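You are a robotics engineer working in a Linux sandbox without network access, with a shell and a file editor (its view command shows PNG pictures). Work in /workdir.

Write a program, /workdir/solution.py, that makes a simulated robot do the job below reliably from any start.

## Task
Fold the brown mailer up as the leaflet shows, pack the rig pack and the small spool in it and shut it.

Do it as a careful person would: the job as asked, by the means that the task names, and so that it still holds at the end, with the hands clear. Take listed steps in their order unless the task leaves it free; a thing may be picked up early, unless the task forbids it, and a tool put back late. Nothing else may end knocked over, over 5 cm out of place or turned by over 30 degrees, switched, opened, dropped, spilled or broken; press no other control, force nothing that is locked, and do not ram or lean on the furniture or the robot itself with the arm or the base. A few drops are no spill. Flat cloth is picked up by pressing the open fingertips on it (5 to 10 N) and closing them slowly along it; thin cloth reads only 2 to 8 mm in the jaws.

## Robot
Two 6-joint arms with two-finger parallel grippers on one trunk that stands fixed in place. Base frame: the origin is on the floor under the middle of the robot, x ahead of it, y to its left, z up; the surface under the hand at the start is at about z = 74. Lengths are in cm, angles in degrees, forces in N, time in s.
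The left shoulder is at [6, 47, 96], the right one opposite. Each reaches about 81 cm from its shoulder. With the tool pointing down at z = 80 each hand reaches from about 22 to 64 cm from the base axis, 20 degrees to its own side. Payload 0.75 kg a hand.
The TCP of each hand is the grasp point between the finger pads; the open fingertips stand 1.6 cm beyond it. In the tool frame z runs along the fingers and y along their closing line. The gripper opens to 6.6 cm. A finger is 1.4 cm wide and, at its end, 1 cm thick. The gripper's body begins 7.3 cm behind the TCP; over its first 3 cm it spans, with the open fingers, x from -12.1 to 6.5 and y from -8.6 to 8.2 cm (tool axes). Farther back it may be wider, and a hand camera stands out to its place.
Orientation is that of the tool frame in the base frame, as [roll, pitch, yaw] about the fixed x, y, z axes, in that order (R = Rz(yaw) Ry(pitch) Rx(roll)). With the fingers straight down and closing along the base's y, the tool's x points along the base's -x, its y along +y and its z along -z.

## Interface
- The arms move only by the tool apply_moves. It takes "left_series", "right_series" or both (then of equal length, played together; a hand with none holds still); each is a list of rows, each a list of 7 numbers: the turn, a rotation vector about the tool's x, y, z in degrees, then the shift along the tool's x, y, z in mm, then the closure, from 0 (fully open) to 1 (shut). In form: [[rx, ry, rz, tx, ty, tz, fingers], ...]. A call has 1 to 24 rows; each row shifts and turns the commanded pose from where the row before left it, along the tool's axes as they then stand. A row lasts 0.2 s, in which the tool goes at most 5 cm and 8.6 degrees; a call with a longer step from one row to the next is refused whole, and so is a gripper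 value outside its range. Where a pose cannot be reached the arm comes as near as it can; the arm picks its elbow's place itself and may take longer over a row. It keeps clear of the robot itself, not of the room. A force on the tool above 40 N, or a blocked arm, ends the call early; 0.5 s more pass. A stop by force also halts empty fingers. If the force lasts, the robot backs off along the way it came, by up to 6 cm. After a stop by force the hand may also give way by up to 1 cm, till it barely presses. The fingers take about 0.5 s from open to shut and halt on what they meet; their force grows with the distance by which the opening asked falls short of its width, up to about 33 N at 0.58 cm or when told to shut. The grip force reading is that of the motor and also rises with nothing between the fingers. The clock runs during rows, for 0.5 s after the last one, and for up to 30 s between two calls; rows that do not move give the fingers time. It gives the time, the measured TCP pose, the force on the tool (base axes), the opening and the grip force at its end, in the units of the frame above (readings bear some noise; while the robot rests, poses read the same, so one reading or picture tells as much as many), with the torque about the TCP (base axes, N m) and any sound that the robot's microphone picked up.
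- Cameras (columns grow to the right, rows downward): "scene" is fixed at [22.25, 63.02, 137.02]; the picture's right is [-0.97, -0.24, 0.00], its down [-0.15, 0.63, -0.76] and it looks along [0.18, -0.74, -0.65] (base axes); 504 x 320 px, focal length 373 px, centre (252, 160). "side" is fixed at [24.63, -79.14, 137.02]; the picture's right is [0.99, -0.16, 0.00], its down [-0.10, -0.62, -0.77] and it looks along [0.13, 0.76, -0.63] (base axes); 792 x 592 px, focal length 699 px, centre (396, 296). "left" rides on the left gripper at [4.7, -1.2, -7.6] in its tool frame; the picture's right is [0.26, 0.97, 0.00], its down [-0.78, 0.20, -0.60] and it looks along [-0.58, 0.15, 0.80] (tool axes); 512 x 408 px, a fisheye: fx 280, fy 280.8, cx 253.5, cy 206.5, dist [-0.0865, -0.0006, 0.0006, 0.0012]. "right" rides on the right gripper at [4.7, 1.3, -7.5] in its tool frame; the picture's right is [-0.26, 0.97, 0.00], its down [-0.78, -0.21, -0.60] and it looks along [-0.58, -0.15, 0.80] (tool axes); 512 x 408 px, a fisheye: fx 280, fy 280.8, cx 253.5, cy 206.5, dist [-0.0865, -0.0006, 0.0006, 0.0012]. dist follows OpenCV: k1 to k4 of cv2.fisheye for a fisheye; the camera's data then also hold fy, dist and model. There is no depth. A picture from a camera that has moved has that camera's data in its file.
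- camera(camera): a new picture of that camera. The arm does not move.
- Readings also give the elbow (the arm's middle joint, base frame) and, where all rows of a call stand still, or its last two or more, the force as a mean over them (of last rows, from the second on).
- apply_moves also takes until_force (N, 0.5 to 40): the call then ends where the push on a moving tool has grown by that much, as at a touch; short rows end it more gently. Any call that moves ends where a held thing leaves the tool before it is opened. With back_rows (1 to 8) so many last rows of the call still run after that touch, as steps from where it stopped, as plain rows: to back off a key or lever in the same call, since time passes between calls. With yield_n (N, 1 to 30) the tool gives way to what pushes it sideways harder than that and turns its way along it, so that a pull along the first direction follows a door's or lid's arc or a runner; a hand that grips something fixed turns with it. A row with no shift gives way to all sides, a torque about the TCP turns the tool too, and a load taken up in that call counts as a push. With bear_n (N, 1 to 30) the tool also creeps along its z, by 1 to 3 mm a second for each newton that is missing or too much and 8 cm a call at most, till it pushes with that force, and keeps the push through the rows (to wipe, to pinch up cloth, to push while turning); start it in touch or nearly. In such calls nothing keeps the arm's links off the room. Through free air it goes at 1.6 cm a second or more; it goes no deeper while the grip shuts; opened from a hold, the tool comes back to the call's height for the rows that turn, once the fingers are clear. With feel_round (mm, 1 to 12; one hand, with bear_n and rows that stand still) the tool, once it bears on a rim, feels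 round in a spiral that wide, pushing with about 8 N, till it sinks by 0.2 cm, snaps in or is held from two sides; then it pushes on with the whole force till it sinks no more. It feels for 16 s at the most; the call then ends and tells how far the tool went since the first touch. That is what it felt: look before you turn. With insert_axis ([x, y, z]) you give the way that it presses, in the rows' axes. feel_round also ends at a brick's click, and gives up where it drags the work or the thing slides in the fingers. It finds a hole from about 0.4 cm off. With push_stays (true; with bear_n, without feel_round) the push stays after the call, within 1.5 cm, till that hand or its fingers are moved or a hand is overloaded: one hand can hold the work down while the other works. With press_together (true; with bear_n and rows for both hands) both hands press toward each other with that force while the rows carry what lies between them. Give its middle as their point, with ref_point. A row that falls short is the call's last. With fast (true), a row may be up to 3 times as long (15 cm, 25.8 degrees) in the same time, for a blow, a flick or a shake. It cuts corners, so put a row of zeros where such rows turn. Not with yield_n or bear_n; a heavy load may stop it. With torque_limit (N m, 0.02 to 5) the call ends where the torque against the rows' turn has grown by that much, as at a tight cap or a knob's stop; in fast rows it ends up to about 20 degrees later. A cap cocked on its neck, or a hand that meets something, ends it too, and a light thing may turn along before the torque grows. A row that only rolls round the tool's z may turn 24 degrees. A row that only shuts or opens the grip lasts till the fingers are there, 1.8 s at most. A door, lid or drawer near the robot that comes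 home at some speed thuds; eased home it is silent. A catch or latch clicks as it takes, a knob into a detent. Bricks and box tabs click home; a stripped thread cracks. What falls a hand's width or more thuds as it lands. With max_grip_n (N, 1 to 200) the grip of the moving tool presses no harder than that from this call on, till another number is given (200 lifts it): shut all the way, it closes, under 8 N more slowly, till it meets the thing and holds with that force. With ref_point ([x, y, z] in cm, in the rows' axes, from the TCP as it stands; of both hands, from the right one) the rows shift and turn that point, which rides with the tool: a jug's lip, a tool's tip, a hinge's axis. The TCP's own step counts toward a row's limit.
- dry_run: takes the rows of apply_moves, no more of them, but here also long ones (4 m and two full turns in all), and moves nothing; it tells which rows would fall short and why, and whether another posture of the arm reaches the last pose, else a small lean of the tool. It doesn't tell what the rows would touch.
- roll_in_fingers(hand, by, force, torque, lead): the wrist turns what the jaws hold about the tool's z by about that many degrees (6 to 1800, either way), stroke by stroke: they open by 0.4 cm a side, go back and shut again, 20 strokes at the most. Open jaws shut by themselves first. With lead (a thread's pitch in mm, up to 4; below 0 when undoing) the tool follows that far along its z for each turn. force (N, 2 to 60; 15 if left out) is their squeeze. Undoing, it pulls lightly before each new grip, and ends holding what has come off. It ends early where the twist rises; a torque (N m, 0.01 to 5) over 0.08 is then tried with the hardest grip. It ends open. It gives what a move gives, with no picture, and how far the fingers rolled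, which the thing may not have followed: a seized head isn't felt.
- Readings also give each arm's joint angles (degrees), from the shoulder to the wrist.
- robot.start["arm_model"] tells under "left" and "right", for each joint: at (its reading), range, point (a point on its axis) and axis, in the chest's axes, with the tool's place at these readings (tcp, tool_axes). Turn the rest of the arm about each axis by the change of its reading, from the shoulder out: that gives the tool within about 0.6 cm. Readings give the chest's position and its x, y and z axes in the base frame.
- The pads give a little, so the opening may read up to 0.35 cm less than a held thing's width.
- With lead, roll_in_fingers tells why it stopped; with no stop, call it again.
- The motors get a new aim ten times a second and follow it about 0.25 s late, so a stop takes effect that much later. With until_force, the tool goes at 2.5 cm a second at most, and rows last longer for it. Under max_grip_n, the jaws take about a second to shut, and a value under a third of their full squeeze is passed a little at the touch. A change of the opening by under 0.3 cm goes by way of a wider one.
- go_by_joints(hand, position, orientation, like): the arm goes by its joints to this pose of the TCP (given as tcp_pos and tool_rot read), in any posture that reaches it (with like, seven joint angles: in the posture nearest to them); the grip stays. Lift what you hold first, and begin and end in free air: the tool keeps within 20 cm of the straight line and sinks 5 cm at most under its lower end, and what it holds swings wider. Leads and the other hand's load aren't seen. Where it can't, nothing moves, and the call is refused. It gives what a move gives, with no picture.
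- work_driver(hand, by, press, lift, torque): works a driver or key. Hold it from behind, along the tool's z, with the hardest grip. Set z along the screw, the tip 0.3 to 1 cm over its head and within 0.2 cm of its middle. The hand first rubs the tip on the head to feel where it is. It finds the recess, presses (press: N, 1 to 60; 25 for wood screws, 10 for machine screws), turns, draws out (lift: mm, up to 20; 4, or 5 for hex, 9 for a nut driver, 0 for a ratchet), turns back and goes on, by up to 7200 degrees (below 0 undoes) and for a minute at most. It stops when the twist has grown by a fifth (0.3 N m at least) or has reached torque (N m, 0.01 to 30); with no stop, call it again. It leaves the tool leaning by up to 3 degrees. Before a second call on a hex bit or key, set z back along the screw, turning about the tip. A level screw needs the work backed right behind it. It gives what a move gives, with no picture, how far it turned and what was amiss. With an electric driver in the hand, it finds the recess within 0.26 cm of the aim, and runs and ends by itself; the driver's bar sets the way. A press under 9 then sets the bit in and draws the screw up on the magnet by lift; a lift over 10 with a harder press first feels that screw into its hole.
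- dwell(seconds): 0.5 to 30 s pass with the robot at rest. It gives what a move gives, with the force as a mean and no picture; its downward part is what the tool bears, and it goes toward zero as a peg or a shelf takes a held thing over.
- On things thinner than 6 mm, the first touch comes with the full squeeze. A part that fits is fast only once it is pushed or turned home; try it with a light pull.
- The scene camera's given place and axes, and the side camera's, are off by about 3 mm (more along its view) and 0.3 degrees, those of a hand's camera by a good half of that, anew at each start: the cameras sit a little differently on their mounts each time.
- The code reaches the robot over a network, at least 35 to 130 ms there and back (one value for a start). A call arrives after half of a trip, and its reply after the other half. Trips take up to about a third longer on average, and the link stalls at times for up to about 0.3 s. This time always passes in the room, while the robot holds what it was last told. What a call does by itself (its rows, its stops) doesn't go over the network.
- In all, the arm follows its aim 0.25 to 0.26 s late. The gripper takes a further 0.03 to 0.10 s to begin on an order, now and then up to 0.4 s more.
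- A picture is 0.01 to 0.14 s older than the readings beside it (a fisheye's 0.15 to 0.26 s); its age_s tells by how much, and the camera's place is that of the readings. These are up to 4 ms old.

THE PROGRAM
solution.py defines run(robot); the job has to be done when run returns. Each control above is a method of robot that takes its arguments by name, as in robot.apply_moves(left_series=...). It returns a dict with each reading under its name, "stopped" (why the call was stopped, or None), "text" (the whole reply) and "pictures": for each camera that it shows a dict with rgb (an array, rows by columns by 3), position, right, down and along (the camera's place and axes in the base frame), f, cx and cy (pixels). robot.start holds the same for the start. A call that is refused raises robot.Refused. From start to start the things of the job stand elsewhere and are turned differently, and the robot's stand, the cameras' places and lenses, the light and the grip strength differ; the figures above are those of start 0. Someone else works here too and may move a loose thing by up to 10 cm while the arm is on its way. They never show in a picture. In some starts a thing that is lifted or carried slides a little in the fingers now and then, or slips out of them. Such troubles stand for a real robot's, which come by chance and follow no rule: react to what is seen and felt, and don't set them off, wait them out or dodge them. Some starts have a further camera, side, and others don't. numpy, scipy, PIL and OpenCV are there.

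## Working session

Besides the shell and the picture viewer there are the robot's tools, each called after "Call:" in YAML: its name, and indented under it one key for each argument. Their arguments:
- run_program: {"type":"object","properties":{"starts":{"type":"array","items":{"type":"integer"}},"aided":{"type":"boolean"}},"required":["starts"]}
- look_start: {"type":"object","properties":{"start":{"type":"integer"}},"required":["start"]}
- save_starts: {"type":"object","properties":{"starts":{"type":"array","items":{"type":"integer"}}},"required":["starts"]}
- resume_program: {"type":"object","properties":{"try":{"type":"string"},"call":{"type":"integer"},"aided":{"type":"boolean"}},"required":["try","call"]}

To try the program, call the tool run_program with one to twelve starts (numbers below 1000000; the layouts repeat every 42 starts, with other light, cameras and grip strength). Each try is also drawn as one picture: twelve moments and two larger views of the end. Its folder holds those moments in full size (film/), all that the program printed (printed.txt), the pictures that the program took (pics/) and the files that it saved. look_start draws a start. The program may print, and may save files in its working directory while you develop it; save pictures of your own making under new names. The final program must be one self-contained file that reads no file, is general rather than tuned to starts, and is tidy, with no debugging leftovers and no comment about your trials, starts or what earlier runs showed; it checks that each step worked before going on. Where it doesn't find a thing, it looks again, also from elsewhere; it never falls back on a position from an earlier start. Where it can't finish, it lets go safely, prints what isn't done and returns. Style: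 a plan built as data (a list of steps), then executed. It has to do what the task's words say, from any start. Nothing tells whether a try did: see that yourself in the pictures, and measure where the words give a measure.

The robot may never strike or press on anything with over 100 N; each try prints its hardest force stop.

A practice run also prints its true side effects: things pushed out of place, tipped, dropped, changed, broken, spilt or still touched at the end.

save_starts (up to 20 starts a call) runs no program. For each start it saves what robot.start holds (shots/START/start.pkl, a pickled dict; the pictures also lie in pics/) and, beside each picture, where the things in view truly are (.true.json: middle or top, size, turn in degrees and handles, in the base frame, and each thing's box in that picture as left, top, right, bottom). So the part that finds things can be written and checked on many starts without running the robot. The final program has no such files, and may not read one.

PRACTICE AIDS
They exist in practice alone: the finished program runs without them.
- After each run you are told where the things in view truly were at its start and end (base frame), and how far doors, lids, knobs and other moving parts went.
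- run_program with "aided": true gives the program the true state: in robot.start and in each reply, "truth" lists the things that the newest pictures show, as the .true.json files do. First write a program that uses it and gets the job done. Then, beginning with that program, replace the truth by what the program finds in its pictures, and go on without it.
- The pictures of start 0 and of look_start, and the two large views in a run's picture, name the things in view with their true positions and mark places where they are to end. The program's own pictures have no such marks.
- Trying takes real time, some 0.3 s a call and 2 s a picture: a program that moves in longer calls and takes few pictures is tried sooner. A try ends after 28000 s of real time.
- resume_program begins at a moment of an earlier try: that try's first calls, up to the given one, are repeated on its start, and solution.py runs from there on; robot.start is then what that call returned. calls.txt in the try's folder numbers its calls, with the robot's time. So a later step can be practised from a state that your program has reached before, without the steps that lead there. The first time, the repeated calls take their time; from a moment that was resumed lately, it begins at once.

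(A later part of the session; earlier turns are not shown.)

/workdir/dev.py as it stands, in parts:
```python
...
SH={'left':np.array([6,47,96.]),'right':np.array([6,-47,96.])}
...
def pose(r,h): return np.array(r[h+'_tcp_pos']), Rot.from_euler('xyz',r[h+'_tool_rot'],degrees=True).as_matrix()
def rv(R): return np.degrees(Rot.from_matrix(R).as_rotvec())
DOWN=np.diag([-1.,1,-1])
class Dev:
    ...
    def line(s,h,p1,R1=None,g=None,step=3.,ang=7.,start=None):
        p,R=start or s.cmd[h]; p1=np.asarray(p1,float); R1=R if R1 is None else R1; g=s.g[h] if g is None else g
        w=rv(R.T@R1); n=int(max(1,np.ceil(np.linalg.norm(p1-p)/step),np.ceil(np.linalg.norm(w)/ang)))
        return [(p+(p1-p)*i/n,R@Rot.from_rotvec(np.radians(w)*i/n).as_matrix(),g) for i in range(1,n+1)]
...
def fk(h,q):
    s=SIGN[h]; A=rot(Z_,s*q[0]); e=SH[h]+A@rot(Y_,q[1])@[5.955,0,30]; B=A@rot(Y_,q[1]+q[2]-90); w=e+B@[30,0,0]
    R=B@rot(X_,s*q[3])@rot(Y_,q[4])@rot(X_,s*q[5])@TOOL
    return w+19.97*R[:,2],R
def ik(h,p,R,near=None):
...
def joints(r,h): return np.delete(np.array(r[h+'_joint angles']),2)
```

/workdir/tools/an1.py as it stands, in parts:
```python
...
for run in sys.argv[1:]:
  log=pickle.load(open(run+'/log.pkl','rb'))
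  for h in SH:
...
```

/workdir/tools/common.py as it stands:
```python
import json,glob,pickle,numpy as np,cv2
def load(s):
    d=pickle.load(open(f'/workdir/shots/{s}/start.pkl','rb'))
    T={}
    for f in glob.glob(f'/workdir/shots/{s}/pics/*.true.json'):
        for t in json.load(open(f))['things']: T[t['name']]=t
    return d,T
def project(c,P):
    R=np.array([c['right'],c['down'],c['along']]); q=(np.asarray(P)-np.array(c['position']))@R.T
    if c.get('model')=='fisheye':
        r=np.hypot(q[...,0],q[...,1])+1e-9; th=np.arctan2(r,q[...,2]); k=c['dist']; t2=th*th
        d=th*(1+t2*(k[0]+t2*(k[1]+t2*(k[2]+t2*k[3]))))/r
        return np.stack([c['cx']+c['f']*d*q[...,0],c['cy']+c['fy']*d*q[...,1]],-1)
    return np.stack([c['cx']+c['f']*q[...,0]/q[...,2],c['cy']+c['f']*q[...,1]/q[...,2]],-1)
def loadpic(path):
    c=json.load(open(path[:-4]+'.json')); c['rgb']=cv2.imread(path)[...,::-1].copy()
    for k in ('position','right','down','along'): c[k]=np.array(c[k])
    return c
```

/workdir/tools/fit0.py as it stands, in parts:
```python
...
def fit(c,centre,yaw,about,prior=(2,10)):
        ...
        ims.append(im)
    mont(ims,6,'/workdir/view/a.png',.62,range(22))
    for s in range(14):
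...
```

```bash
cd /workdir; cat > tools/an2.py <<'E'
import sys; sys.path.insert(0,'/workdir'); sys.path.insert(0,'/workdir/tools')
from fit0 import *
import os
def jac(h,q):
    p,R=fk(h,q); J=np.zeros((6,6))
    for j in range(6):
        e=np.zeros(6); e[j]=.01; p1,R1=fk(h,q+e); J[:,j]=np.r_[p1-p,rv(R1@R.T)]/.01
    return J
for run in sys.argv[1:]:
  s=int(run.split('start')[1]); _,T=load(s); m=T['brown mailer']
  if not os.path.exists(run+'/fits.pkl'):
    F=[]
    for k in range(48):
        c,r,_=pickle.load(open(f'{run}/p{k:02d}.pkl','rb')); h='left' if k<24 else 'right'
        p,R=pose(r,h); x,n,e,u,ok,sd=fit(c,m['centre'],m['yaw'],p); F.append((h,joints(r,h),x,n,sd))
    pickle.dump(F,open(run+'/fits.pkl','wb'))
  F=pickle.load(open(run+'/fits.pkl','rb'))
  for h in SH:
    D=[f for f in F if f[0]==h and f[3]>110]
    W=np.array([1,1,1,.25,.25,.25])
    def design(q,kind):
        J=jac(h,q); p,R=fk(h,q); cam=np.r_[R,np.zeros((3,3))]
        camr=np.r_[np.zeros((3,3)),R]
        base=np.r_[np.eye(3),np.zeros((3,3))]
        # gravity torque on joints (unit mass at 10cm behind tcp)
        g=-(J[2]+np.cross(J[3:].T*np.pi/180,-9*R[:,2]-1.5*R[:,0])[:,2])*180/np.pi/10
        if kind==0: return np.c_[base,cam,camr]
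        if kind==1: return np.c_[J]
        if kind==2: return np.c_[J,base,cam,camr]
        if kind==3: return np.c_[J,base,cam,camr,J*g]
        if kind==4: return np.c_[J,base,cam,camr,J*np.tanh(g*20)]
    print(run,h,len(D),'raw',np.mean([f[2] for f in D],0),np.std([f[2] for f in D],0))
    for kind in range(5):
        A=np.vstack([design(f[1],kind)*W[:,None] for f in D]); b=np.concatenate([f[2]*W for f in D])
        x=np.linalg.solve(A.T@A+.01*np.eye(A.shape[1]),A.T@b); r=(b-A@x).reshape(-1,6)/W
        print('  ',kind,'res',r.std(0),'x',x)
E
python3 tools/an2.py $(ls -d runs/* | tail -2)
```

```text
runs/006_start13 left 23 raw [-0.24 -0.6  -0.31  3.17 -4.6  -6.6 ] [0.3  0.47 0.45 0.78 0.74 0.85]
   0 res [0.34 0.44 0.36 1.87 1.37 1.04] x [-0.34 -0.99 -0.82 -0.21  0.31 -0.6  -1.82 -2.38  7.68]
   1 res [0.15 0.21 0.12 0.38 0.43 0.52] x [ 2.49 -0.02  0.48 -5.39 -2.21 -1.64]
   2 res [0.1  0.2  0.11 0.31 0.42 0.48] x [ 1.57  0.52 -0.51 -5.12 -1.72 -1.31 -0.65 -0.4  -0.2   0.06  0.16 -0.15 -0.25 -0.17  1.31]
   3 res [0.09 0.18 0.08 0.3  0.38 0.51] x [ 1.42  0.4  -1.96 -5.03 -1.83 -1.41 -0.62 -0.56  0.1   0.03  0.18  0.05 -0.2  -0.19  1.41  0.   -0.01  0.68  0.93 -0.5  -0.69]
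   4 res [0.1  0.2  0.11 0.29 0.4  0.45] x [ 1.55  0.27 -0.17 -5.06 -1.74 -1.25 -0.6  -0.44 -0.07  0.05  0.15 -0.11 -0.22 -0.25  1.25  0.    0.27 -0.17  0.09 -0.08 -0.56]
runs/006_start13 right 23 raw [ 0.23 -0.4   0.02 -1.2  -1.8   5.81] [0.17 0.19 0.23 2.47 1.73 0.9 ]
   0 res [0.16 0.19 0.22 0.71 0.7  0.49] x [ 0.35 -0.43 -0.13  0.13  0.08 -0.16  0.26  0.4  -6.79]
   1 res [0.18 0.17 0.18 0.55 0.62 0.51] x [-0.58 -0.32  0.5   0.78  0.19 -7.73]
   2 res [0.14 0.16 0.17 0.54 0.64 0.5 ] x [-0.67 -1.01  1.03  0.81  0.46 -3.92  0.11  0.34 -0.66  0.01  0.04 -0.34  0.09 -0.03 -3.92]
   3 res [0.14 0.14 0.17 0.49 0.59 0.49] x [-0.55 -0.63 -0.24  0.78  0.1  -3.85  0.14  0.2  -0.29 -0.05  0.07 -0.07 -0.06 -0.16 -3.85  0.   -0.05  0.41  0.72  1.07 -1.12]
   4 res [0.14 0.16 0.17 0.53 0.55 0.47] x [-0.66 -0.51  0.63  0.87 -0.68 -3.65  0.15  0.38 -0.47 -0.01  0.04 -0.27 -0.02 -0.14 -3.65  0.   -0.51  0.63  0.12  1.09 -0.97]
runs/006_start8 left 22 raw [ 0.58  0.82  0.69 -2.51  4.92  3.28] [0.29 0.43 0.48 1.1  0.58 1.35]
   0 res [0.31 0.42 0.47 2.41 1.16 1.54] x [ 0.59  0.92  1.12  0.07  0.02  0.46  1.61  3.32 -4.32]
   1 res [0.18 0.28 0.15 0.59 0.48 0.74] x [-3.01  0.17 -1.45  5.54  3.76 -1.94]
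   2 res [0.11 0.22 0.12 0.48 0.44 0.75] x [-1.37 -0.25 -0.33  5.36  3.15 -0.21  1.07  0.39 -0.19 -0.2   0.17 -0.51  0.26  0.22  0.21]
   3 res [0.11 0.19 0.1  0.46 0.39 0.78] x [-1.6   1.14 -2.37  5.49  3.18 -0.35  0.95  0.31  0.25 -0.2   0.17 -0.34  0.32  0.17  0.35 -0.   -0.24  0.75  0.65 -1.41 -0.67]
   4 res [0.1  0.22 0.12 0.45 0.47 0.72] x [-1.43 -0.12 -0.06  5.46  3.27 -0.16  1.12  0.34 -0.07 -0.19  0.16 -0.49  0.28  0.16  0.16 -0.   -0.12 -0.06  0.04 -0.33 -0.57]
runs/006_start8 right 20 raw [-0.14  0.38 -0.43 -2.33 -3.48  2.53] [0.41 0.34 0.46 1.02 0.85 0.84]
   0 res [0.45 0.31 0.3  1.66 1.34 1.42] x [-0.37  0.81 -0.81 -0.38 -0.38 -0.44  1.46 -2.29 -3.37]
   1 res [0.24 0.21 0.26 0.72 0.89 0.87] x [ 1.28  0.72 -0.34 -4.15 -0.48  0.13]
   2 res [0.22 0.18 0.25 0.74 0.89 0.86] x [ 0.94 -0.09  0.06 -3.91 -0.35 -0.16  0.02  0.57 -0.75  0.15 -0.24 -0.33  0.54 -0.18 -0.16]
   3 res [0.2  0.17 0.25 0.62 0.72 0.85] x [ 1.06 -0.25 -1.79 -3.97 -0.65 -0.1   0.1   0.57 -0.33  0.02 -0.21  0.05  0.38 -0.5  -0.1  -0.   -0.02  0.76  1.38  1.02 -1.53]
   4 res [0.22 0.19 0.25 0.67 0.74 0.7 ] x [ 0.94  0.05  0.2  -3.88 -0.97  0.07  0.06  0.65 -0.22  0.1  -0.22 -0.17  0.25 -0.47  0.07 -0.    0.05  0.2   0.29  0.57 -1.21]
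```

```bash
cd /workdir
cat > tools/an3.py <<'E'
import sys; sys.path.insert(0,'/workdir')
from dev import *
for run in sys.argv[1:]:
  log=pickle.load(open(run+'/log.pkl','rb'))
  for h in SH:
    Q=[];C=[]
    for r,c in log:
        q=joints(r,h); qc=ik(h,*c[h],q); qm=ik(h,*pose(r,h),q)
        if qc is None or qm is None: continue
        if len(C) and abs(qc-C[-1]).max()<1e-6: continue
        Q.append(qm);C.append(qc)
    Q=np.array(Q);C=np.array(C); dq=np.diff(Q,axis=0); E=(Q-C)[1:]; Q=Q[1:]
    import matplotlib
E
cat > tools/an3.py <<'E'
import sys; sys.path.insert(0,'/workdir')
from dev import *
import cv2
rows=[]
for run in sys.argv[1:]:
  log=pickle.load(open(run+'/log.pkl','rb'))
  for h in SH:
    Q=[];C=[]
    for r,c in log:
        q=joints(r,h); qc=ik(h,*c[h],q); qm=ik(h,*pose(r,h),q)
        if qc is None or qm is None: continue
        if len(C) and abs(qc-C[-1]).max()<1e-6: continue
        Q.append(qm);C.append(qc)
    Q=np.array(Q);C=np.array(C); dq=np.diff(C,axis=0); E=(Q-C)[1:]; Q=Q[1:]
    row=[]
    for j in range(6):
        im=np.full((240,300,3),255,np.uint8); cv2.line(im,(0,120),(300,120),(0,0,0));cv2.line(im,(150,0),(150,240),(200,200,200)); cv2.line(im,(0,80),(300,80),(200,200,200));cv2.line(im,(0,160),(300,160),(200,200,200))
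        for d,e,q in zip(dq[:,j],E[:,j],Q):
            k=(q[1]-10)/50
            cv2.circle(im,(int(150+np.sign(d)*np.sqrt(abs(d))*25),int(120-e*40)),3,(255*(1-k),0,255*k),-1)
        cv2.putText(im,f'{h} {j}',(3,15),0,.5,(0,0,0)); row.append(im)
    rows.append(np.hstack(row))
cv2.imwrite('/workdir/view/a.png',np.vstack(rows))
E
python3 tools/an3.py $(ls -d runs/* | tail -2)
```

```text
(no output)
```

View /workdir/view/a.png

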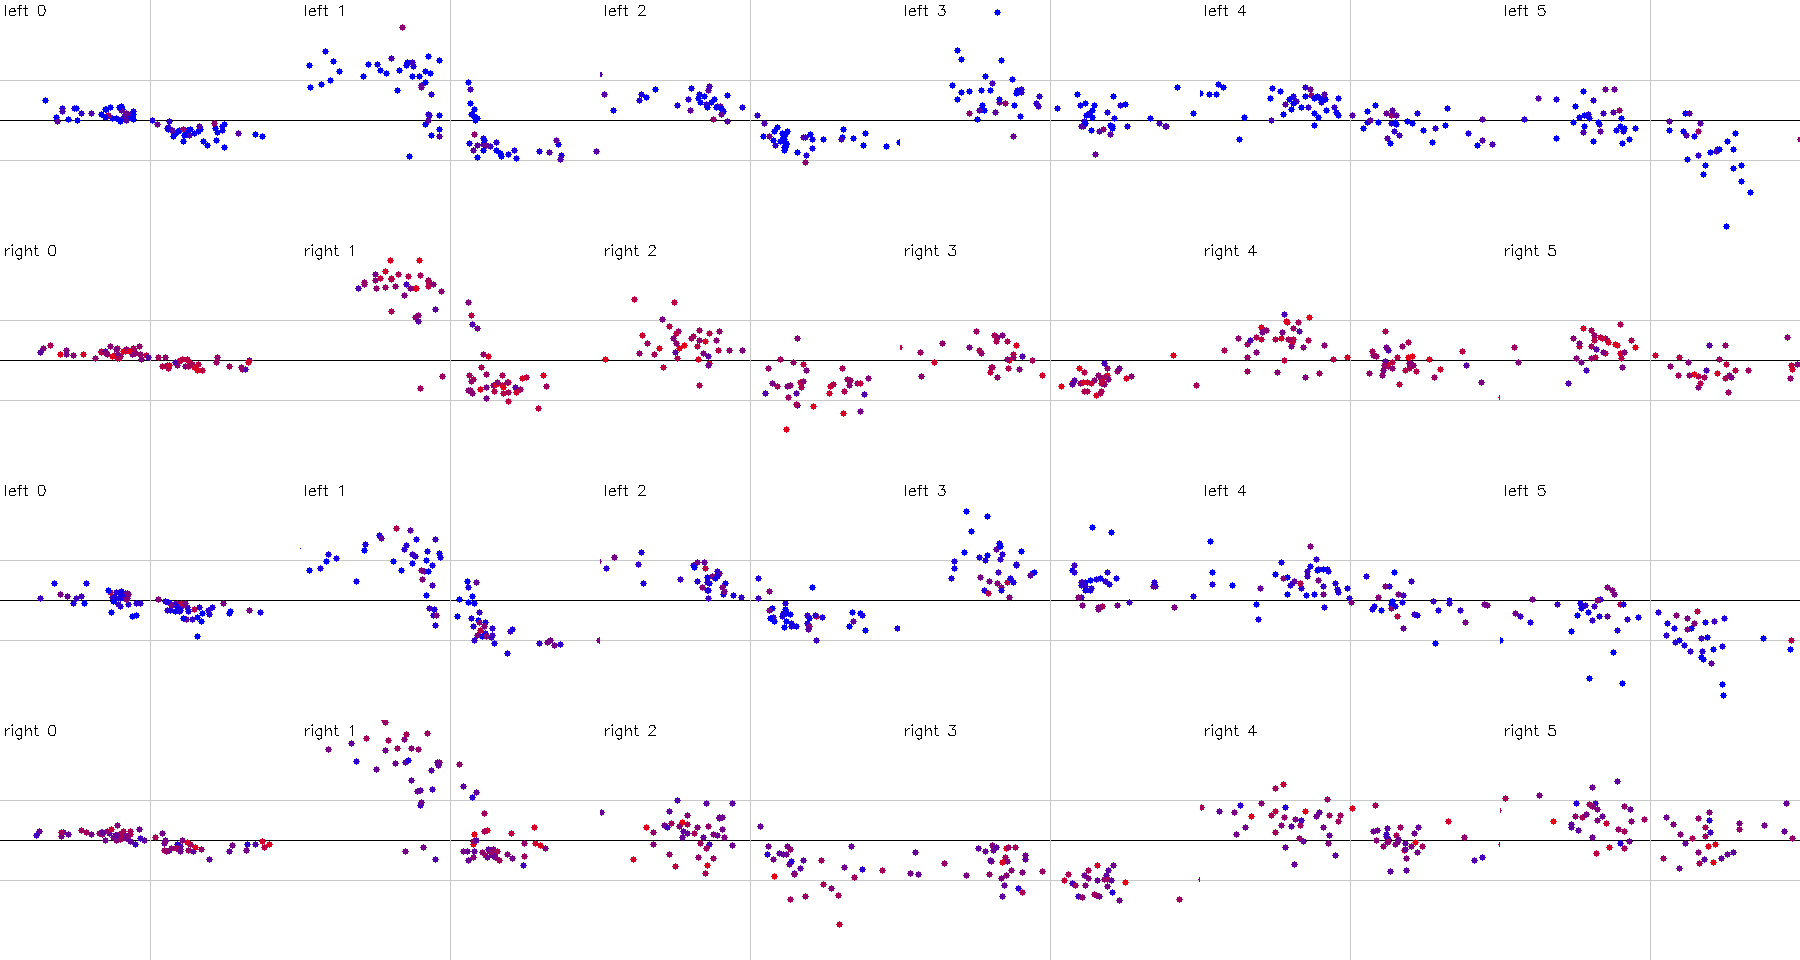

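```bash
cd /workdir; cat > tools/an4.py <<'E'
import sys; sys.path.insert(0,'/workdir'); sys.path.insert(0,'/workdir/tools')
from dev import *
from common import load
from scipy.optimize import least_squares
for run in sys.argv[1:]:
  log=pickle.load(open(run+'/log.pkl','rb')); st,_=load(int(run.split('start')[1]))
  for h in SH:
    p0,R0=pose(st,h); D=[];last=None
    for r,c in log:
        q=joints(r,h); qc=ik(h,*c[h],q); qm=ik(h,*pose(r,h),q)
        if qc is None or qm is None: continue
        if last is not None and abs(qc-last[0]).max()<1e-6: continue
        if last is not None: D.append((c[h],qm,qm-last[1]))
        last=(qc,qm)
    def res(x,show=False):
        Rd=Rot.from_rotvec(np.radians(x[3:6])).as_matrix()
        E=np.array([qm-ik(h,p0+x[:3]+Rd@(c[0]-p0),Rd@c[1],qm) for c,qm,dq in D]); S=np.sign([d[2] for d in D]); M=np.abs([d[2] for d in D])>.5
        r=(E+S*x[6:12]-x[12:18])*M
        if show: print('   res sd',np.sqrt((r**2).sum(0)/M.sum(0)))
        return np.r_[r.ravel(),x[:6]*.01]
    x=least_squares(res,np.zeros(18),loss='soft_l1',f_scale=.2).x
    print(run,h,'start rot err',rv(DOWN@R0.T),'D',x[:6],'d',x[6:12],'off',x[12:]); res(x,True)
E
python3 tools/an4.py $(ls -d runs/* | tail -2)
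```

```text
runs/006_start13 left start rot err [-0.5 -0.4  0.1] D [ 0.08  0.04  0.37 -0.49 -0.23 -0.09] d [0.23 1.01 0.54 0.31 0.31 0.37] off [ 0.05  0.51  0.31 -0.07 -0.02  0.11]
   res sd [0.13 0.42 0.23 0.39 0.26 0.4 ]
runs/006_start13 right start rot err [ 0.6 -0.4  0.3] D [ 0.12 -0.09  0.38  0.13 -0.29  0.16] d [0.14 1.31 0.57 0.34 0.28 0.27] off [ 0.16  1.02 -0.05 -0.07  0.01  0.25]
   res sd [0.1  0.66 0.38 0.27 0.34 0.29]
runs/006_start8 left start rot err [-0.6 -0.4  0. ] D [-0.03  0.16  1.04 -1.09 -0.32 -0.06] d [0.17 1.01 0.52 0.24 0.27 0.26] off [ 0.14  1.19  0.1  -0.32 -0.12  0.02]
   res sd [0.15 0.27 0.3  0.32 0.32 0.37]
runs/006_start8 right start rot err [ 0.  -0.6  0. ] D [ 0.09  0.11  0.38 -0.43 -0.68 -0.03] d [0.14 1.25 0.51 0.25 0.29 0.25] off [-0.06  0.7   0.33  0.07 -0.08 -0.11]
   res sd [0.09 0.75 0.39 0.27 0.34 0.35]
```

```bash
cd /workdir; python3 - <<'E'
import sys; sys.path.insert(0,'/workdir'); sys.path.insert(0,'/workdir/tools')
from dev import *
log=pickle.load(open('runs/006_start8/log.pkl','rb')); h='right'; last=None; n=0
for r,c in log:
    q=joints(r,h); qc=ik(h,*c[h],q); qm=ik(h,*pose(r,h),q)
    if last is not None and abs(qc-last[0]).max()<1e-6: continue
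    if last is not None and n<45: print(r['time'],qm.round(0),'dc',(qc-last[0]).round(1)[:5],'e',(qm-qc).round(1),r[h+'_ft_force']); n+=1
    last=(qc,qm)
E
```

```text
115.2 [ 56.  31.  85. -29.  36.  43.] dc [ 43.6  52.3 -35.1 -27.7 -47.2] e [ 0.1 -0.8  0.7 -0.9  0.9  0.9] [-1.9, -2.5, 0.4]
116.1 [ 55.  31.  83. -27.  37.  38.] dc [-0.2  0.5 -1.2  1.7  2.3] e [ 0.3 -0.5  0.6 -1.4 -0.1  1.3] [-1.4, -2.4, -0.4]
117.1 [ 56.  31.  85. -31.  38.  46.] dc [ 0.3 -1.7  2.5 -5.   0.9] e [-0.1  1.2 -0.6 -0.3  0.2 -0.4] [1.5, 2.7, 0.2]
119.2 [52. 39. 74. 12. 59. 51.] dc [ -3.7   8.8 -10.4  44.4  20.9] e [ 0.2 -0.1 -0.4 -1.2  0.1  0.5] [-3.0, -3.8, -1.2]
120.5 [50. 42. 65. 10. 67. 49.] dc [-1.4  3.9 -9.9 -3.2  8.4] e [ 0.  -0.5  0.4 -0.4 -0.2  0.2] [-3.4, -3.9, -0.3]
121.9 [53. 41. 72. 12. 64. 49.] dc [ 2.6 -4.3  8.1  2.4 -3.9] e [-0.1  2.3 -0.5 -1.   0.4  0.5] [3.1, 4.0, -0.7]
123.5 [55. 39. 76.  6. 57. 82.] dc [ 2.4 -1.6  4.  -5.5 -7. ] e [-0.3  2.3 -0.7 -0.5  0.6  0. ] [3.0, 3.5, -0.2]
124.7 [52. 39. 79. 11. 52. 73.] dc [-4.   0.1  2.6  4.8 -4.1] e [ 0.2  1.9 -0.2 -1.   0.   0.6] [2.8, 2.7, -0.8]
125.9 [55. 39. 77.  5. 54. 86.] dc [ 4.2 -0.2 -2.8 -5.8  1.8] e [-0.2  1.9  0.3 -0.9 -0.2  0.3] [-0.2, 0.3, -0.7]
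127.8 [50. 32. 91. 12. 37. 32.] dc [ -5.4  -6.7  14.4   7.8 -17.4] e [ 0.1  2.2 -0.7 -1.5  0.3  1.2] [2.4, 3.5, -1.5]
128.9 [50. 32. 91. 16. 38. 32.] dc [ 0.6 -0.2 -0.5  3.9  1.2] e [-0.3  1.9 -0.1 -1.4  0.2  0.6] [1.0, 0.9, -1.8]
129.9 [51. 29. 95. 13. 33. 31.] dc [ 0.4 -3.2  4.5 -3.7 -5.5] e [-0.   1.9 -0.5 -1.4  0.3  1.5] [3.2, 2.6, -1.5]
131.7 [ 69.  26.  88. -36.  57. 107.] dc [ 17.7  -0.4  -8.3 -49.   24.8] e [-0.1 -0.5  1.  -0.9 -0.5  0.5] [-1.6, -3.4, -0.3]
132.9 [ 66.  29.  80. -31.  59.  97.] dc [-2.6  2.4 -7.   5.2  2.1] e [ 0.2 -0.2  0.2 -0.9  0.1  0.4] [-2.0, -3.2, -0.4]
133.9 [ 69.  29.  83. -38.  62. 107.] dc [ 3.1 -1.4  4.1 -8.1  2.3] e [-0.3  1.2 -0.7 -0.2  0.3 -0.3] [1.1, 2.2, -0.8]
136.1 [50. 30. 85. 24. 56. 45.] dc [-19.7   3.    0.2  63.1  -4.9] e [ 0.2 -0.4  0.3 -1.4 -0.6  0.6] [-2.7, -3.1, -1.2]
137.1 [49. 31. 83. 28. 56. 41.] dc [-0.9  0.5 -1.7  3.6 -0.7] e [ 0.1 -0.3  0.1 -1.   0.1  0.6] [-2.1, -2.4, 0.2]
138.5 [47. 36. 78. 27. 61. 42.] dc [-1.5  5.4 -4.4 -1.2  5.1] e [ 0.1 -0.4  0.3 -0.8 -0.5  0.1] [-3.2, -3.8, 0.0]
140.7 [ 58.  33.  77. -29.  41. 117.] dc [ 11.   -3.2  -1.2 -56.  -20.8] e [-0.1 -0.3  0.3 -0.2  0.1  0.1] [-1.8, -3.1, -0.1]
141.5 [ 58.  36.  71. -28.  46. 113.] dc [ 0.4  3.4 -6.3  2.   6. ] e [-0.  -0.4  0.6 -1.1 -0.2  0.5] [-1.6, -4.0, 0.5]
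142.8 [ 57.  36.  80. -32.  35. 117.] dc [ -1.8  -2.3  10.7  -5.4 -12.5] e [-0.   2.3 -1.2 -0.1  0.9 -0.3] [2.4, 3.7, -1.8]
145.3 [57. 33. 70.  4. 72. 38.] dc [  0.2  -1.1 -11.6  36.9  38.1] e [ 0.2 -0.2  0.4 -1.  -0.4  0.8] [-2.5, -3.7, -0.4]
146.7 [56. 36. 68.  6. 71. 39.] dc [-1.7  3.  -2.1  2.3 -0.7] e [ 0.4 -0.2  0.1 -1.  -0.1  0.4] [0.6, 0.8, 0.6]
148.1 [57. 35. 67.  4. 75. 35.] dc [ 1.7 -3.3 -1.  -2.9  3.4] e [-0.   2.5  0.1 -0.5 -0.1  0.8] [-0.2, 0.6, -1.4]
150.3 [50. 41. 62.  9. 75. 79.] dc [-7.4  8.9 -4.   5.2 -0.2] e [ 0.2 -0.4 -0.1 -1.   0.5  0.1] [-1.7, -3.8, 0.2]
151.3 [48. 43. 58.  9. 79. 81.] dc [-1.1  2.  -5.   0.6  4.8] e [ 0.2 -0.4  0.2 -0.9 -0.3  0. ] [-3.0, -3.1, -0.1]
152.4 [48. 43. 65. 12. 70. 75.] dc [-0.6 -3.   8.7  2.4 -9.9] e [ 0.1  2.6 -1.1 -0.8  0.6  0.6] [3.2, 4.5, -1.2]
155.1 [ 70.  54.  49. -43.  54.  81.] dc [ 22.8  13.2 -17.2 -55.7 -15.5] e [-0.1 -0.1  0.3 -0.3  0.6 -0.1] [-0.8, -5.1, -0.3]
156.2 [ 71.  55.  49. -46.  51.  87.] dc [ 0.7  0.9  1.  -3.  -3.2] e [-0.2  0.1 -0.9 -0.2  0.7 -0.6] [-0.2, -0.1, 1.2]
157.2 [ 70.  55.  43. -38.  58.  73.] dc [-1.5  0.9 -7.2  9.   6.9] e [ 0.1 -0.1  0.4 -1.1 -0.1  0.5] [-3.0, -6.2, 0.2]
159.0 [ 57.  34.  91. -42.  37.  54.] dc [-12.4 -23.5  48.6  -3.7 -21.3] e [ 0.1  2.3 -0.6 -1.   0.7  1.1] [2.1, 3.3, -2.0]
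160.2 [ 59.  34.  94. -53.  32.  66.] dc [  1.5   2.5   2.3 -11.2  -4.8] e [-0.2 -0.3 -0.2 -0.9  0.5  0.4] [0.4, 0.5, 1.7]
161.8 [ 58.  32.  95. -46.  38.  60.] dc [-0.9 -4.8  2.2  6.4  6.6] e [ 0.   1.9 -0.4 -0.6  0.2  0.1] [2.2, 3.7, -1.7]
163.6 [46. 29. 86. 17. 37. 23.] dc [-12.   -2.4 -10.4  64.5  -0.3] e [ 0.2  1.5  0.7 -1.7 -0.4  0.9] [1.1, 0.4, -1.9]
164.7 [44. 29. 86. 24. 40. 14.] dc [-2.  -0.5 -0.5  5.4  2.6] e [ 0.1  1.7  0.9 -0.8 -0.8  0.2] [-0.1, 0.3, -1.4]
165.4 [44. 29. 83. 20. 45. 18.] dc [-0.1  0.3 -3.1 -4.6  5. ] e [-0.   1.3  0.9 -0.2 -0.8 -0.5] [-0.4, -1.1, -1.6]
166.8 [ 59.  33.  81. -12.  52.  40.] dc [ 15.    6.2  -1.4 -30.9   7.2] e [-0.3 -0.5  0.6 -0.8 -0.3  0.4] [-1.5, -3.7, 1.1]
167.9 [57. 33. 81. -7. 52. 33.] dc [-2.2  0.3  0.9  5.3 -1.1] e [ 0.1 -0.3 -0.5 -1.2  0.3  0.6] [-0.5, -1.4, 0.2]
169.1 [57. 37. 74. -9. 55. 33.] dc [ 0.8  3.3 -8.  -2.3  3.7] e [-0.2 -0.3  0.3 -0.8 -0.1  0.5] [-1.8, -3.4, -0.1]
172.1 [47. 30. 90. 41. 48. 61.] dc [-10.5  -8.7  16.4  50.9  -6.7] e [ 0.1  1.8 -0.2 -1.2 -0.2  0.2] [2.5, 2.6, -1.5]
173.2 [46. 30. 91. 41. 45. 63.] dc [-0.6 -0.2  1.8 -1.  -3.5] e [-0.   1.9 -0.4 -0.5 -0.  -0.1] [3.0, 3.0, -1.2]
174.4 [48. 31. 84. 37. 50. 63.] dc [ 1.5  2.9 -7.3 -3.3  5. ] e [-0.2 -0.4  0.1 -1.1 -0.2  0.8] [-2.3, -2.5, -0.5]
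177.7 [ 63.  19. 104. -42.  32.  61.] dc [ 15.2 -14.   20.4 -80.4 -19.2] e [-0.1  2.  -0.7 -0.3  0.9 -0.1] [2.0, 4.0, -0.4]
178.7 [ 64.  19. 105. -45.  33.  67.] dc [ 1.2  0.8  0.5 -1.6  2.4] e [-0.1  1.1 -0.4 -1.2  0.   0.5] [1.5, 1.7, -0.4]
179.7 [ 61.  17. 107. -39.  27.  59.] dc [-3.6 -2.8  2.8  6.3 -6.7] e [ 0.1  2.  -0.5 -1.3  0.8  0.9] [1.8, 2.9, -0.3]
```

```bash
cd /workdir; cat > core.py <<'E'
import numpy as np, cv2, pickle
from scipy.spatial.transform import Rotation as Rot
from scipy.optimize import least_squares
from scipy.ndimage import map_coordinates
np.set_printoptions(precision=2,suppress=True,linewidth=170)
EX,EY,EZ=np.eye(3)
TABLE=74.0
def unit(v): v=np.asarray(v,float); return v/np.linalg.norm(v)
def turn(vec):
    return cv2.Rodrigues(np.radians(np.asarray(vec,float)))[0]
def rot(axis,deg): return turn(unit(axis)*deg)
def rv(R): return np.degrees(Rot.from_matrix(R).as_rotvec())
def frame(z,y):
    z=unit(z); y=np.asarray(y,float); y=unit(y-z*(y@z)); return np.column_stack([np.cross(y,z),y,z])
def sind(a): return np.sin(np.radians(a))
def cosd(a): return np.cos(np.radians(a))
def wrap(a): return (a+180)%360-180
SH={'left':np.array([6,47,96.]),'right':np.array([6,-47,96.])}
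SIGN={'left':-1,'right':1}
TOOL=np.array([[0,0,1.],[0,1,0],[-1,0,0]])
LO=np.array([-175,-104,2,-175,-105,-175.]);HI=np.array([175,70,178,175,126,175.])
TIP=1.6
def fk(h,q):
    s=SIGN[h]; A=turn(EZ*s*q[0]); e=SH[h]+A@turn(EY*q[1])@[5.955,0,30]; B=A@turn(EY*(q[1]+q[2]-90)); w=e+B@[30,0,0]
    R=B@turn(EX*s*q[3])@turn(EY*q[4])@turn(EX*s*q[5])@TOOL
    return w+19.97*R[:,2],R
def ik(h,p,R,near=None):
    s=SIGN[h]; w=np.asarray(p)-19.97*R[:,2]-SH[h]; az=np.degrees(np.arctan2(w[1],w[0])); r=np.hypot(w[0],w[1]); D=np.linalg.norm(w); L=30.585
    if D>60.55: return None
    q2=90-11.227-np.degrees(np.arctan2(w[2],r)+np.arccos((L*L+D*D-900)/(2*L*D)))
    q4=191.227-np.degrees(np.arccos((L*L+900-D*D)/(2*L*30)))
    M=(turn(EZ*az)@turn(EY*(q2+q4-90))).T@R@TOOL.T
    b=np.degrees(np.arccos(np.clip(M[0,0],-1,1))); a=np.degrees(np.arctan2(M[1,0],-M[2,0])); c=np.degrees(np.arctan2(M[0,1],M[0,2]))
    sols=[np.array([s*az,q2,q4,s*a,b,s*c]),np.array([s*az,q2,q4,wrap(s*a+180),-b,wrap(s*c+180)])]
    return sols[0] if near is None else min(sols,key=lambda q:abs(q-near).sum())
def read_pose(r,h): return np.array(r[h+'_tcp_pos']), Rot.from_euler('xyz',r[h+'_tool_rot'],degrees=True).as_matrix()
def read_joints(r,h):
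    q=np.delete(np.array(r[h+'_joint angles']),2); return q
def project(c,P):
    q=(np.asarray(P)-c['position'])@np.array([c['right'],c['down'],c['along']]).T
    if c.get('model')=='fisheye':
        r=np.hypot(q[...,0],q[...,1])+1e-9; th=np.minimum(np.arctan2(r,q[...,2]),1.6); k=c['dist']; t2=th*th
        d=th*(1+t2*(k[0]+t2*(k[1]+t2*(k[2]+t2*k[3]))))/r
        return np.stack([c['cx']+c['f']*d*q[...,0],c['cy']+c['fy']*d*q[...,1]],-1)
    z=np.maximum(q[...,2],1e-3)
    return np.stack([c['cx']+c['f']*q[...,0]/z,c['cy']+c['f']*q[...,1]/z],-1)
def moved(c,shift,R,about):
    o=dict(c); o['position']=about+R@(c['position']-about)+shift
    for k in('right','down','along'): o[k]=R@c[k]
    return o

class Arm:
    def __init__(s,name,r):
        s.name=name; s.cal=np.zeros(12); s.grip=0.
        s.aim=read_pose(r,name); s.q=read_joints(r,name); s.want=s.q.copy(); s.dir=np.zeros(6)
        s.edge=np.array([[-.18,-.6,-.5,-.3,-.25,-.3],[.18,1.6,.55,.3,.35,.3]]); s.seen=np.ones((2,6))
    def true(s,q,cal=None):
        "fingertip point and tool axes at the read joint angles q"
        cal=s.cal if cal is None else cal
        p,R=fk(s.name,q+cal[:6]); return p+cal[6:9]+TIP*R[:,2],R
    def solve(s,p,R,near=None):
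        q=ik(s.name,p-s.cal[6:9]-TIP*R[:,2],R,None if near is None else near+s.cal[:6])
        if q is None: return None
        q=q-s.cal[:6]
        return q if (q>LO+1).all() and (q<HI-1).all() else None
    @property
    def goal(s): return s.true(s.want)
    @property
    def now(s): return s.true(s.q)
    def load(s,q):
        p,_=fk(s.name,q); e=30.585*sind(q[1]+11.2); w=e+30*sind(q[1]+q[2])
        return (e+w)/70
    def lag(s,q,d):
        "expected reading minus command for joints that last moved in direction d"
        e=s.edge.copy(); e[1,1]*=.3+.7*s.load(q)
        return e[0]*(1+d)/2+e[1]*(1-d)/2
    def commands(s,qs):
        out=[]; at=s.q.copy(); d=s.dir.copy()
        for q in qs:
            dq=q-at; mv=abs(dq)>.08
            d=np.where(mv,np.sign(dq),d); at=np.where(mv,q,at)
            out.append((q-s.lag(q,d),d.copy()))
        return out

class Rig:
    def __init__(s,robot):
        s.robot=robot; s.r=robot.start; s.arms={h:Arm(h,s.r) for h in SH}; s.calls=0; s.log=[]
        s.L,s.R=s.arms['left'],s.arms['right']
    def __getstate__(s):
        return {k:v for k,v in s.__dict__.items() if k not in('robot','log')}
    def take(s,r):
        s.calls+=1; s.r={k:v for k,v in r.items() if k!='pictures'}
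        for h,a in s.arms.items():
            q=read_joints(r,h); fine=ik(h,*read_pose(r,h),q)
            a.q=fine if fine is not None and abs(fine-q).max()<.3 else q
        extra=[l for l in r['text'].split('\n') if not l.startswith(('time','left_','right_','chest','left joints','right joints'))]
        if extra or r['stopped']: print('   !!',r['stopped'],extra)
    def jump(s,a,p,R):
        q=a.solve(np.asarray(p,float),R); pc,Rc=fk(a.name,q)
        s.take(s.robot.go_by_joints(hand=a.name,position=pc.tolist(),orientation=Rot.from_matrix(Rc).as_euler('xyz',degrees=True).tolist(),like=np.insert(q,2,0).tolist()))
        a.aim=(pc,Rc); a.want=q; a.dir=np.zeros(6)
    def line(s,a,ways,step=3.,ang=6.):
        "joint rows through the fingertip poses ways = [(p,R,grip)]"
        p,R=a.goal; g=a.grip; q=a.want; out=[]
        for w in ways:
            p1=p if w[0] is None else np.asarray(w[0],float); R1=R if len(w)<2 or w[1] is None else w[1]; g1=g if len(w)<3 or w[2] is None else w[2]
            st=w[3] if len(w)>3 else step
            v=rv(R.T@R1); n=int(max(1,np.ceil(np.linalg.norm(p1-p)/st-1e-6),np.ceil(np.linalg.norm(v)/ang-1e-6)))
            for i in range(1,n+1):
                q=a.solve(p+(p1-p)*i/n,R@turn(v*i/n),q)
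                if q is None: raise RuntimeError(f'{a.name} out of reach {p+(p1-p)*i/n}')
                out.append((q,g1))
            p,R,g=p1,R1,g1
        return out
    def play(s,paths,free=False,**kw):
        n=max(len(p) for p in paths.values())
        paths={a:p+[p[-1]]*(n-len(p)) for a,p in paths.items()}
        cmds={a:a.commands([q for q,g in p]) for a,p in paths.items()}
        rows={a:[] for a in paths}; marks=[]; aim={a:a.aim for a in paths}
        for i in range(n):
            to={a:fk(a.name,cmds[a][i][0]) for a in paths}
            k=int(np.ceil(max([1e-3]+[max(np.linalg.norm(to[a][0]-aim[a][0])/4.9,np.linalg.norm(rv(aim[a][1].T@to[a][1]))/8.5) for a in paths])))
            for j in range(k):
                for a in paths:
                    p,R=aim[a]; v=rv(R.T@to[a][1])/(k-j); d=(to[a][0]-p)/(k-j)
                    rows[a].append([float(x) for x in(*v,*(R.T@d*10),paths[a][i][1])]); aim[a]=(p+d,R@turn(v))
                marks.append((i,dict(aim)))
        for b in range(0,len(marks),24):
            before={a:a.q for a in paths}
            s.take(s.robot.apply_moves(**{a.name+'_series':rows[a][b:b+24] for a in paths},**kw))
            i,aims=marks[min(b+23,len(marks)-1)]
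            for a in paths:
                a.aim=aims[a]; a.want,a.grip=paths[a][i]; a.dir=cmds[a][i][1]
                s.log.append((a.name,free,a.want,cmds[a][i][0],a.q,a.dir,s.r[a.name+'_ft_force']))
                if free and b+24>=len(marks):
                    prev=paths[a][i-2][0] if i>=2 else before[a]
                    err=a.q-a.want
                    for j in range(6):
                        if (a.want[j]-prev[j])*a.dir[j]>.4 and abs(err[j])<2:
                            e=int(a.dir[j]<0); a.seen[e,j]+=1; a.edge[e,j]+=err[j]*max(.25,1/a.seen[e,j])
            if s.r['stopped']: break
        return s.r
    def go(s,a,*ways,step=3.,ang=6.,free=False,**kw):
        return s.play({a:s.line(a,ways,step,ang)},free,**kw)
    def pic(s,cam):
        c=s.robot.camera(camera=cam); s.calls+=1; s.r['truth']=c.get('truth'); p=c['pictures'][cam]
        if cam in s.arms: p['q']=s.arms[cam].q.copy(); p['hand']=cam
        return p
    def camera_of(s,p,cal=None):
        "the picture's camera at its calibrated place"
        a=s.arms[p['hand']]; cal=a.cal if cal is None else cal
        p0,R0=a.true(p['q'],np.zeros(12)); p1,R1=a.true(p['q'],cal)
        return moved(p,p1-p0+R1@cal[9:12],R1@R0.T,p0)

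HALF=[(0,26.2),(5.1,26.2),(6.2,25.9),(7.0,25.1),(7.3,24),(7.3,21.05),(7.85,21.05),(7.85,20.35),(12.7,18.65),(12.7,15.5),(11.5,13.7),(10.3,12.4),(9,11.55),(8.4,11.2),(8.55,10.8),(10.8,10.65),(13.3,9.2),(13.3,6),(13.1,5.35),(14.7,5.3),(14.7,4.95),(20.95,4.6),(20.95,.95),(21.3,.9),(21.3,-.9),(20.95,-.95),(20.95,-4.6),(14.7,-4.95),(14.7,-5.3),(13.1,-5.35),(13.3,-6),(13.3,-9.15),(10.8,-10.6),(8.55,-10.75),(8.55,-10.95),(1.05,-10.95),(.75,-10.2),(0,-9.9)]
OUT=np.array(HALF+[(-x,y) for x,y in HALF[-2:0:-1]],float)
def samples(step=.5):
    P=[];N=[]
    for a,b in zip(OUT,np.roll(OUT,-1,0)):
        L=np.linalg.norm(b-a); n=int(L/step)
        if L<1: continue
        t=(b-a)/L
        for k in range(n): P.append([*(a+(b-a)*(k+.5)/n),0]); N.append([-t[1],t[0],0])
    return np.array(P),np.array(N)
P2,N2=samples()
def brownness(rgb):
    im=cv2.GaussianBlur(rgb.astype(np.float32),(0,0),.8)
    return (im[...,0]-im[...,2])/(im.sum(-1)+30), im.sum(-1)
def fit_flat(c,pose,about,ranges=(34,26,18,12,8,5,3,3)):
    Rz=turn(EZ*pose[2]); N=N2@Rz.T; P=P2@Rz.T+[pose[0],pose[1],TABLE+.3]
    P[:,2]-=.25*(((c['position']-P)*N).sum(1)>0)
    f,lum=brownness(c['rgb']); x=np.zeros(6); dark=.55*np.percentile(lum,70)
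    cam=lambda x:moved(c,x[:3],turn(x[3:]),about)
    for rng in ranges:
        m=cam(x); u=project(m,P); T=np.cross(N,EZ); t=project(m,P+T*.1)-u; n=np.c_[-t[:,1],t[:,0]]; n/=np.linalg.norm(n,axis=1,keepdims=True)+1e-9
        n*=np.sign((n*(project(m,P+N*.1)-u)).sum(1))[:,None]
        s=np.arange(-rng-3,rng+3.01,.5); uv=u[:,None]+n[:,None]*s[None,:,None]
        F=map_coordinates(f,[uv[...,1],uv[...,0]],order=1,cval=np.nan); L=map_coordinates(lum,[uv[...,1],uv[...,0]],order=1,cval=0)
        G=np.nan_to_num(np.where((L[:,12:]>dark)&(L[:,:-12]>dark),F[:,3:-9]-F[:,9:-3],0)); k=G.argmax(1); ok=(G.max(1)>.06)&((P-m['position'])@m['along']>1)
        w=np.maximum(G-.6*G.max(1,keepdims=True),0)*(abs(np.arange(G.shape[1])-k[:,None])<=5)
        tgt=u+n*((w*s[6:-6]).sum(1)/(w.sum(1)+1e-9))[:,None]
        res=lambda x:np.r_[((project(cam(x),P[ok])-tgt[ok])*n[ok]).sum(1),x[:3]/2,x[3:]/10]
        r=least_squares(res,x,loss='cauchy',f_scale=max(.7,rng/5)); x=r.x
    e=abs(res(x)[:-6])
    return cam(x),int((e<1).sum()),np.linalg.inv(r.jac.T@r.jac)
def axes(c): return np.array([c['right'],c['down'],c['along']]).T
def calibrate(rig,a,shots):
    "shots: (picture, true camera, covariance)"
    sd=np.array([2,1,1,4,4,4,.7,.7,.7,.18,.18,.18])
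    def res(cal,w=True):
        out=[]
        for p,c,cov in shots:
            m=rig.camera_of(p,cal); tip=a.true(p['q'],cal)[0]; D=axes(c)@axes(m).T
            e=np.r_[c['position']+D@(tip-m['position'])-tip,rv(D)]
            out.append(np.linalg.solve(np.linalg.cholesky(cov*2+np.diag([.1]*3+[.3]*3)**2),e) if w else e)
        return np.r_[np.ravel(out),cal/sd] if w else np.array(out)
    a.cal=least_squares(res,a.cal,loss='soft_l1',f_scale=2).x
    return res(a.cal,False)
E
cat > exp.py <<'E'
from core import *
import os
class Box:
    def __init__(s,pose): s.pose=np.array(pose,float)
    @property
    def R(s): return turn(EZ*s.pose[2])
    def at(s,x,y,z): return s.R@[x,y,z]+[s.pose[0],s.pose[1],TABLE]
    def local(s,p): return s.R.T@(p-[s.pose[0],s.pose[1],TABLE])
    def tool(s,az,tilt,spin):
        "hand leaning by tilt toward the mailer-frame azimuth az; spin = azimuth of tool y before the lean"
        R0=frame(-EZ,[cosd(spin),sind(spin),0])
        return s.R@turn(np.array([-sind(az),cosd(az),0])*tilt)@R0
def truth(rig):
    return {t['name']:t for t in rig.r.get('truth') or []}
def boxtruth(rig):
    m=truth(rig)['brown mailer']; return Box([*m['centre'][:2],m['yaw']])
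def show(rig,a,box,tag=''):
    T=truth(rig); m=T.get('brown mailer')
    ang={''.join(w[0] for w in n[13:].split()):t['now'] for n,t in T.items() if 'now' in t and abs(t['now'])>0.9}
    print(tag,a.name[0],'want',box.local(a.goal[0]),'is',box.local(a.now[0]),'F',(box.R.T@rig.r[a.name+'_ft_force']).round(0),ang,(box.local(np.array(m['centre'])).round(1),round(m['yaw']-box.pose[2]),m['tilt']) if m else '')
def save(rig,name,**kw):
    pickle.dump((rig,kw),open(f'/workdir/ck/{name}.pkl','wb')); print('CHECKPOINT',name,'call',rig.calls)
def load(robot,name):
    rig,kw=pickle.load(open(f'/workdir/ck/{name}.pkl','rb')); rig.robot=robot; rig.log=[]; return rig,kw
def survey(rig,box):
    for a,o,sg in ((rig.L,rig.R,1),(rig.R,rig.L,-1)):
        az=180 if sg>0 else 0; shots=[]
        rig.jump(o,[32,-sg*38,100],frame(-EZ,EY))
        for k,(x,y,z,daz,tilt,spin) in enumerate([(9,-4,16,0,15,180),(8,-4,9,0,40,180),(5,-6,14,50,30,150),(12,-2,11,-40,30,210),(10,-5,12,20,25,230),(12,-3,15,0,35,130)]):
            p,R=box.at(-sg*x,y,z),box.tool(az+sg*daz,tilt,spin)
            if k==0: rig.jump(a,p,R)
            else: rig.go(a,(p,R,0),free=True); show(rig,a,box)
            pic=rig.pic(a.name); c,n,cov=fit_flat(rig.camera_of(pic),box.pose,a.now[0]); shots.append((pic,c,cov))
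            e=calibrate(rig,a,shots); print(n,e[-1])
        print(a.cal,'\n',e,'\n',a.edge)
E
mkdir -p ck; cat > solution.py <<'E'
import sys; sys.path.insert(0,'/workdir')
from exp import *
def run(robot):
    rig=Rig(robot); box=boxtruth(rig); L,R=rig.L,rig.R
    survey(rig,box); save(rig,'s0',box=box)
    rig.go(R,(box.at(4,0,4),box.tool(0,25,180),1),free=True); show(rig,R,box)
    for z in (2,1,.5,0,-.5,-1,-2,-3):
        rig.go(R,(box.at(4,0,z),)); show(rig,R,box,'press')
    rig.go(L,(box.at(-23,2,4),box.tool(180,25,180),1),free=True); show(rig,L,box)
    for z in (2,1,.5,0,-.5):
        rig.go(L,(box.at(-23,2,z),)); show(rig,L,box,'down')
    rig.pic('left'); save(rig,'s0b',box=box)
    for x in (-22,-21.5,-21,-20.7,-20.4,-20):
        rig.go(L,(box.at(x,2,-.3),)); show(rig,L,box,'in')
    rig.pic('left')
    for a in (2,4,7,10,15,20,30):
        rig.go(L,(box.at(-8.8-11.2*cosd(a),2,11.2*sind(a)),)); show(rig,L,box,'up')
    rig.pic('left'); rig.pic('side')
    print('.'*1500)
E
```

```text
(no output)
```

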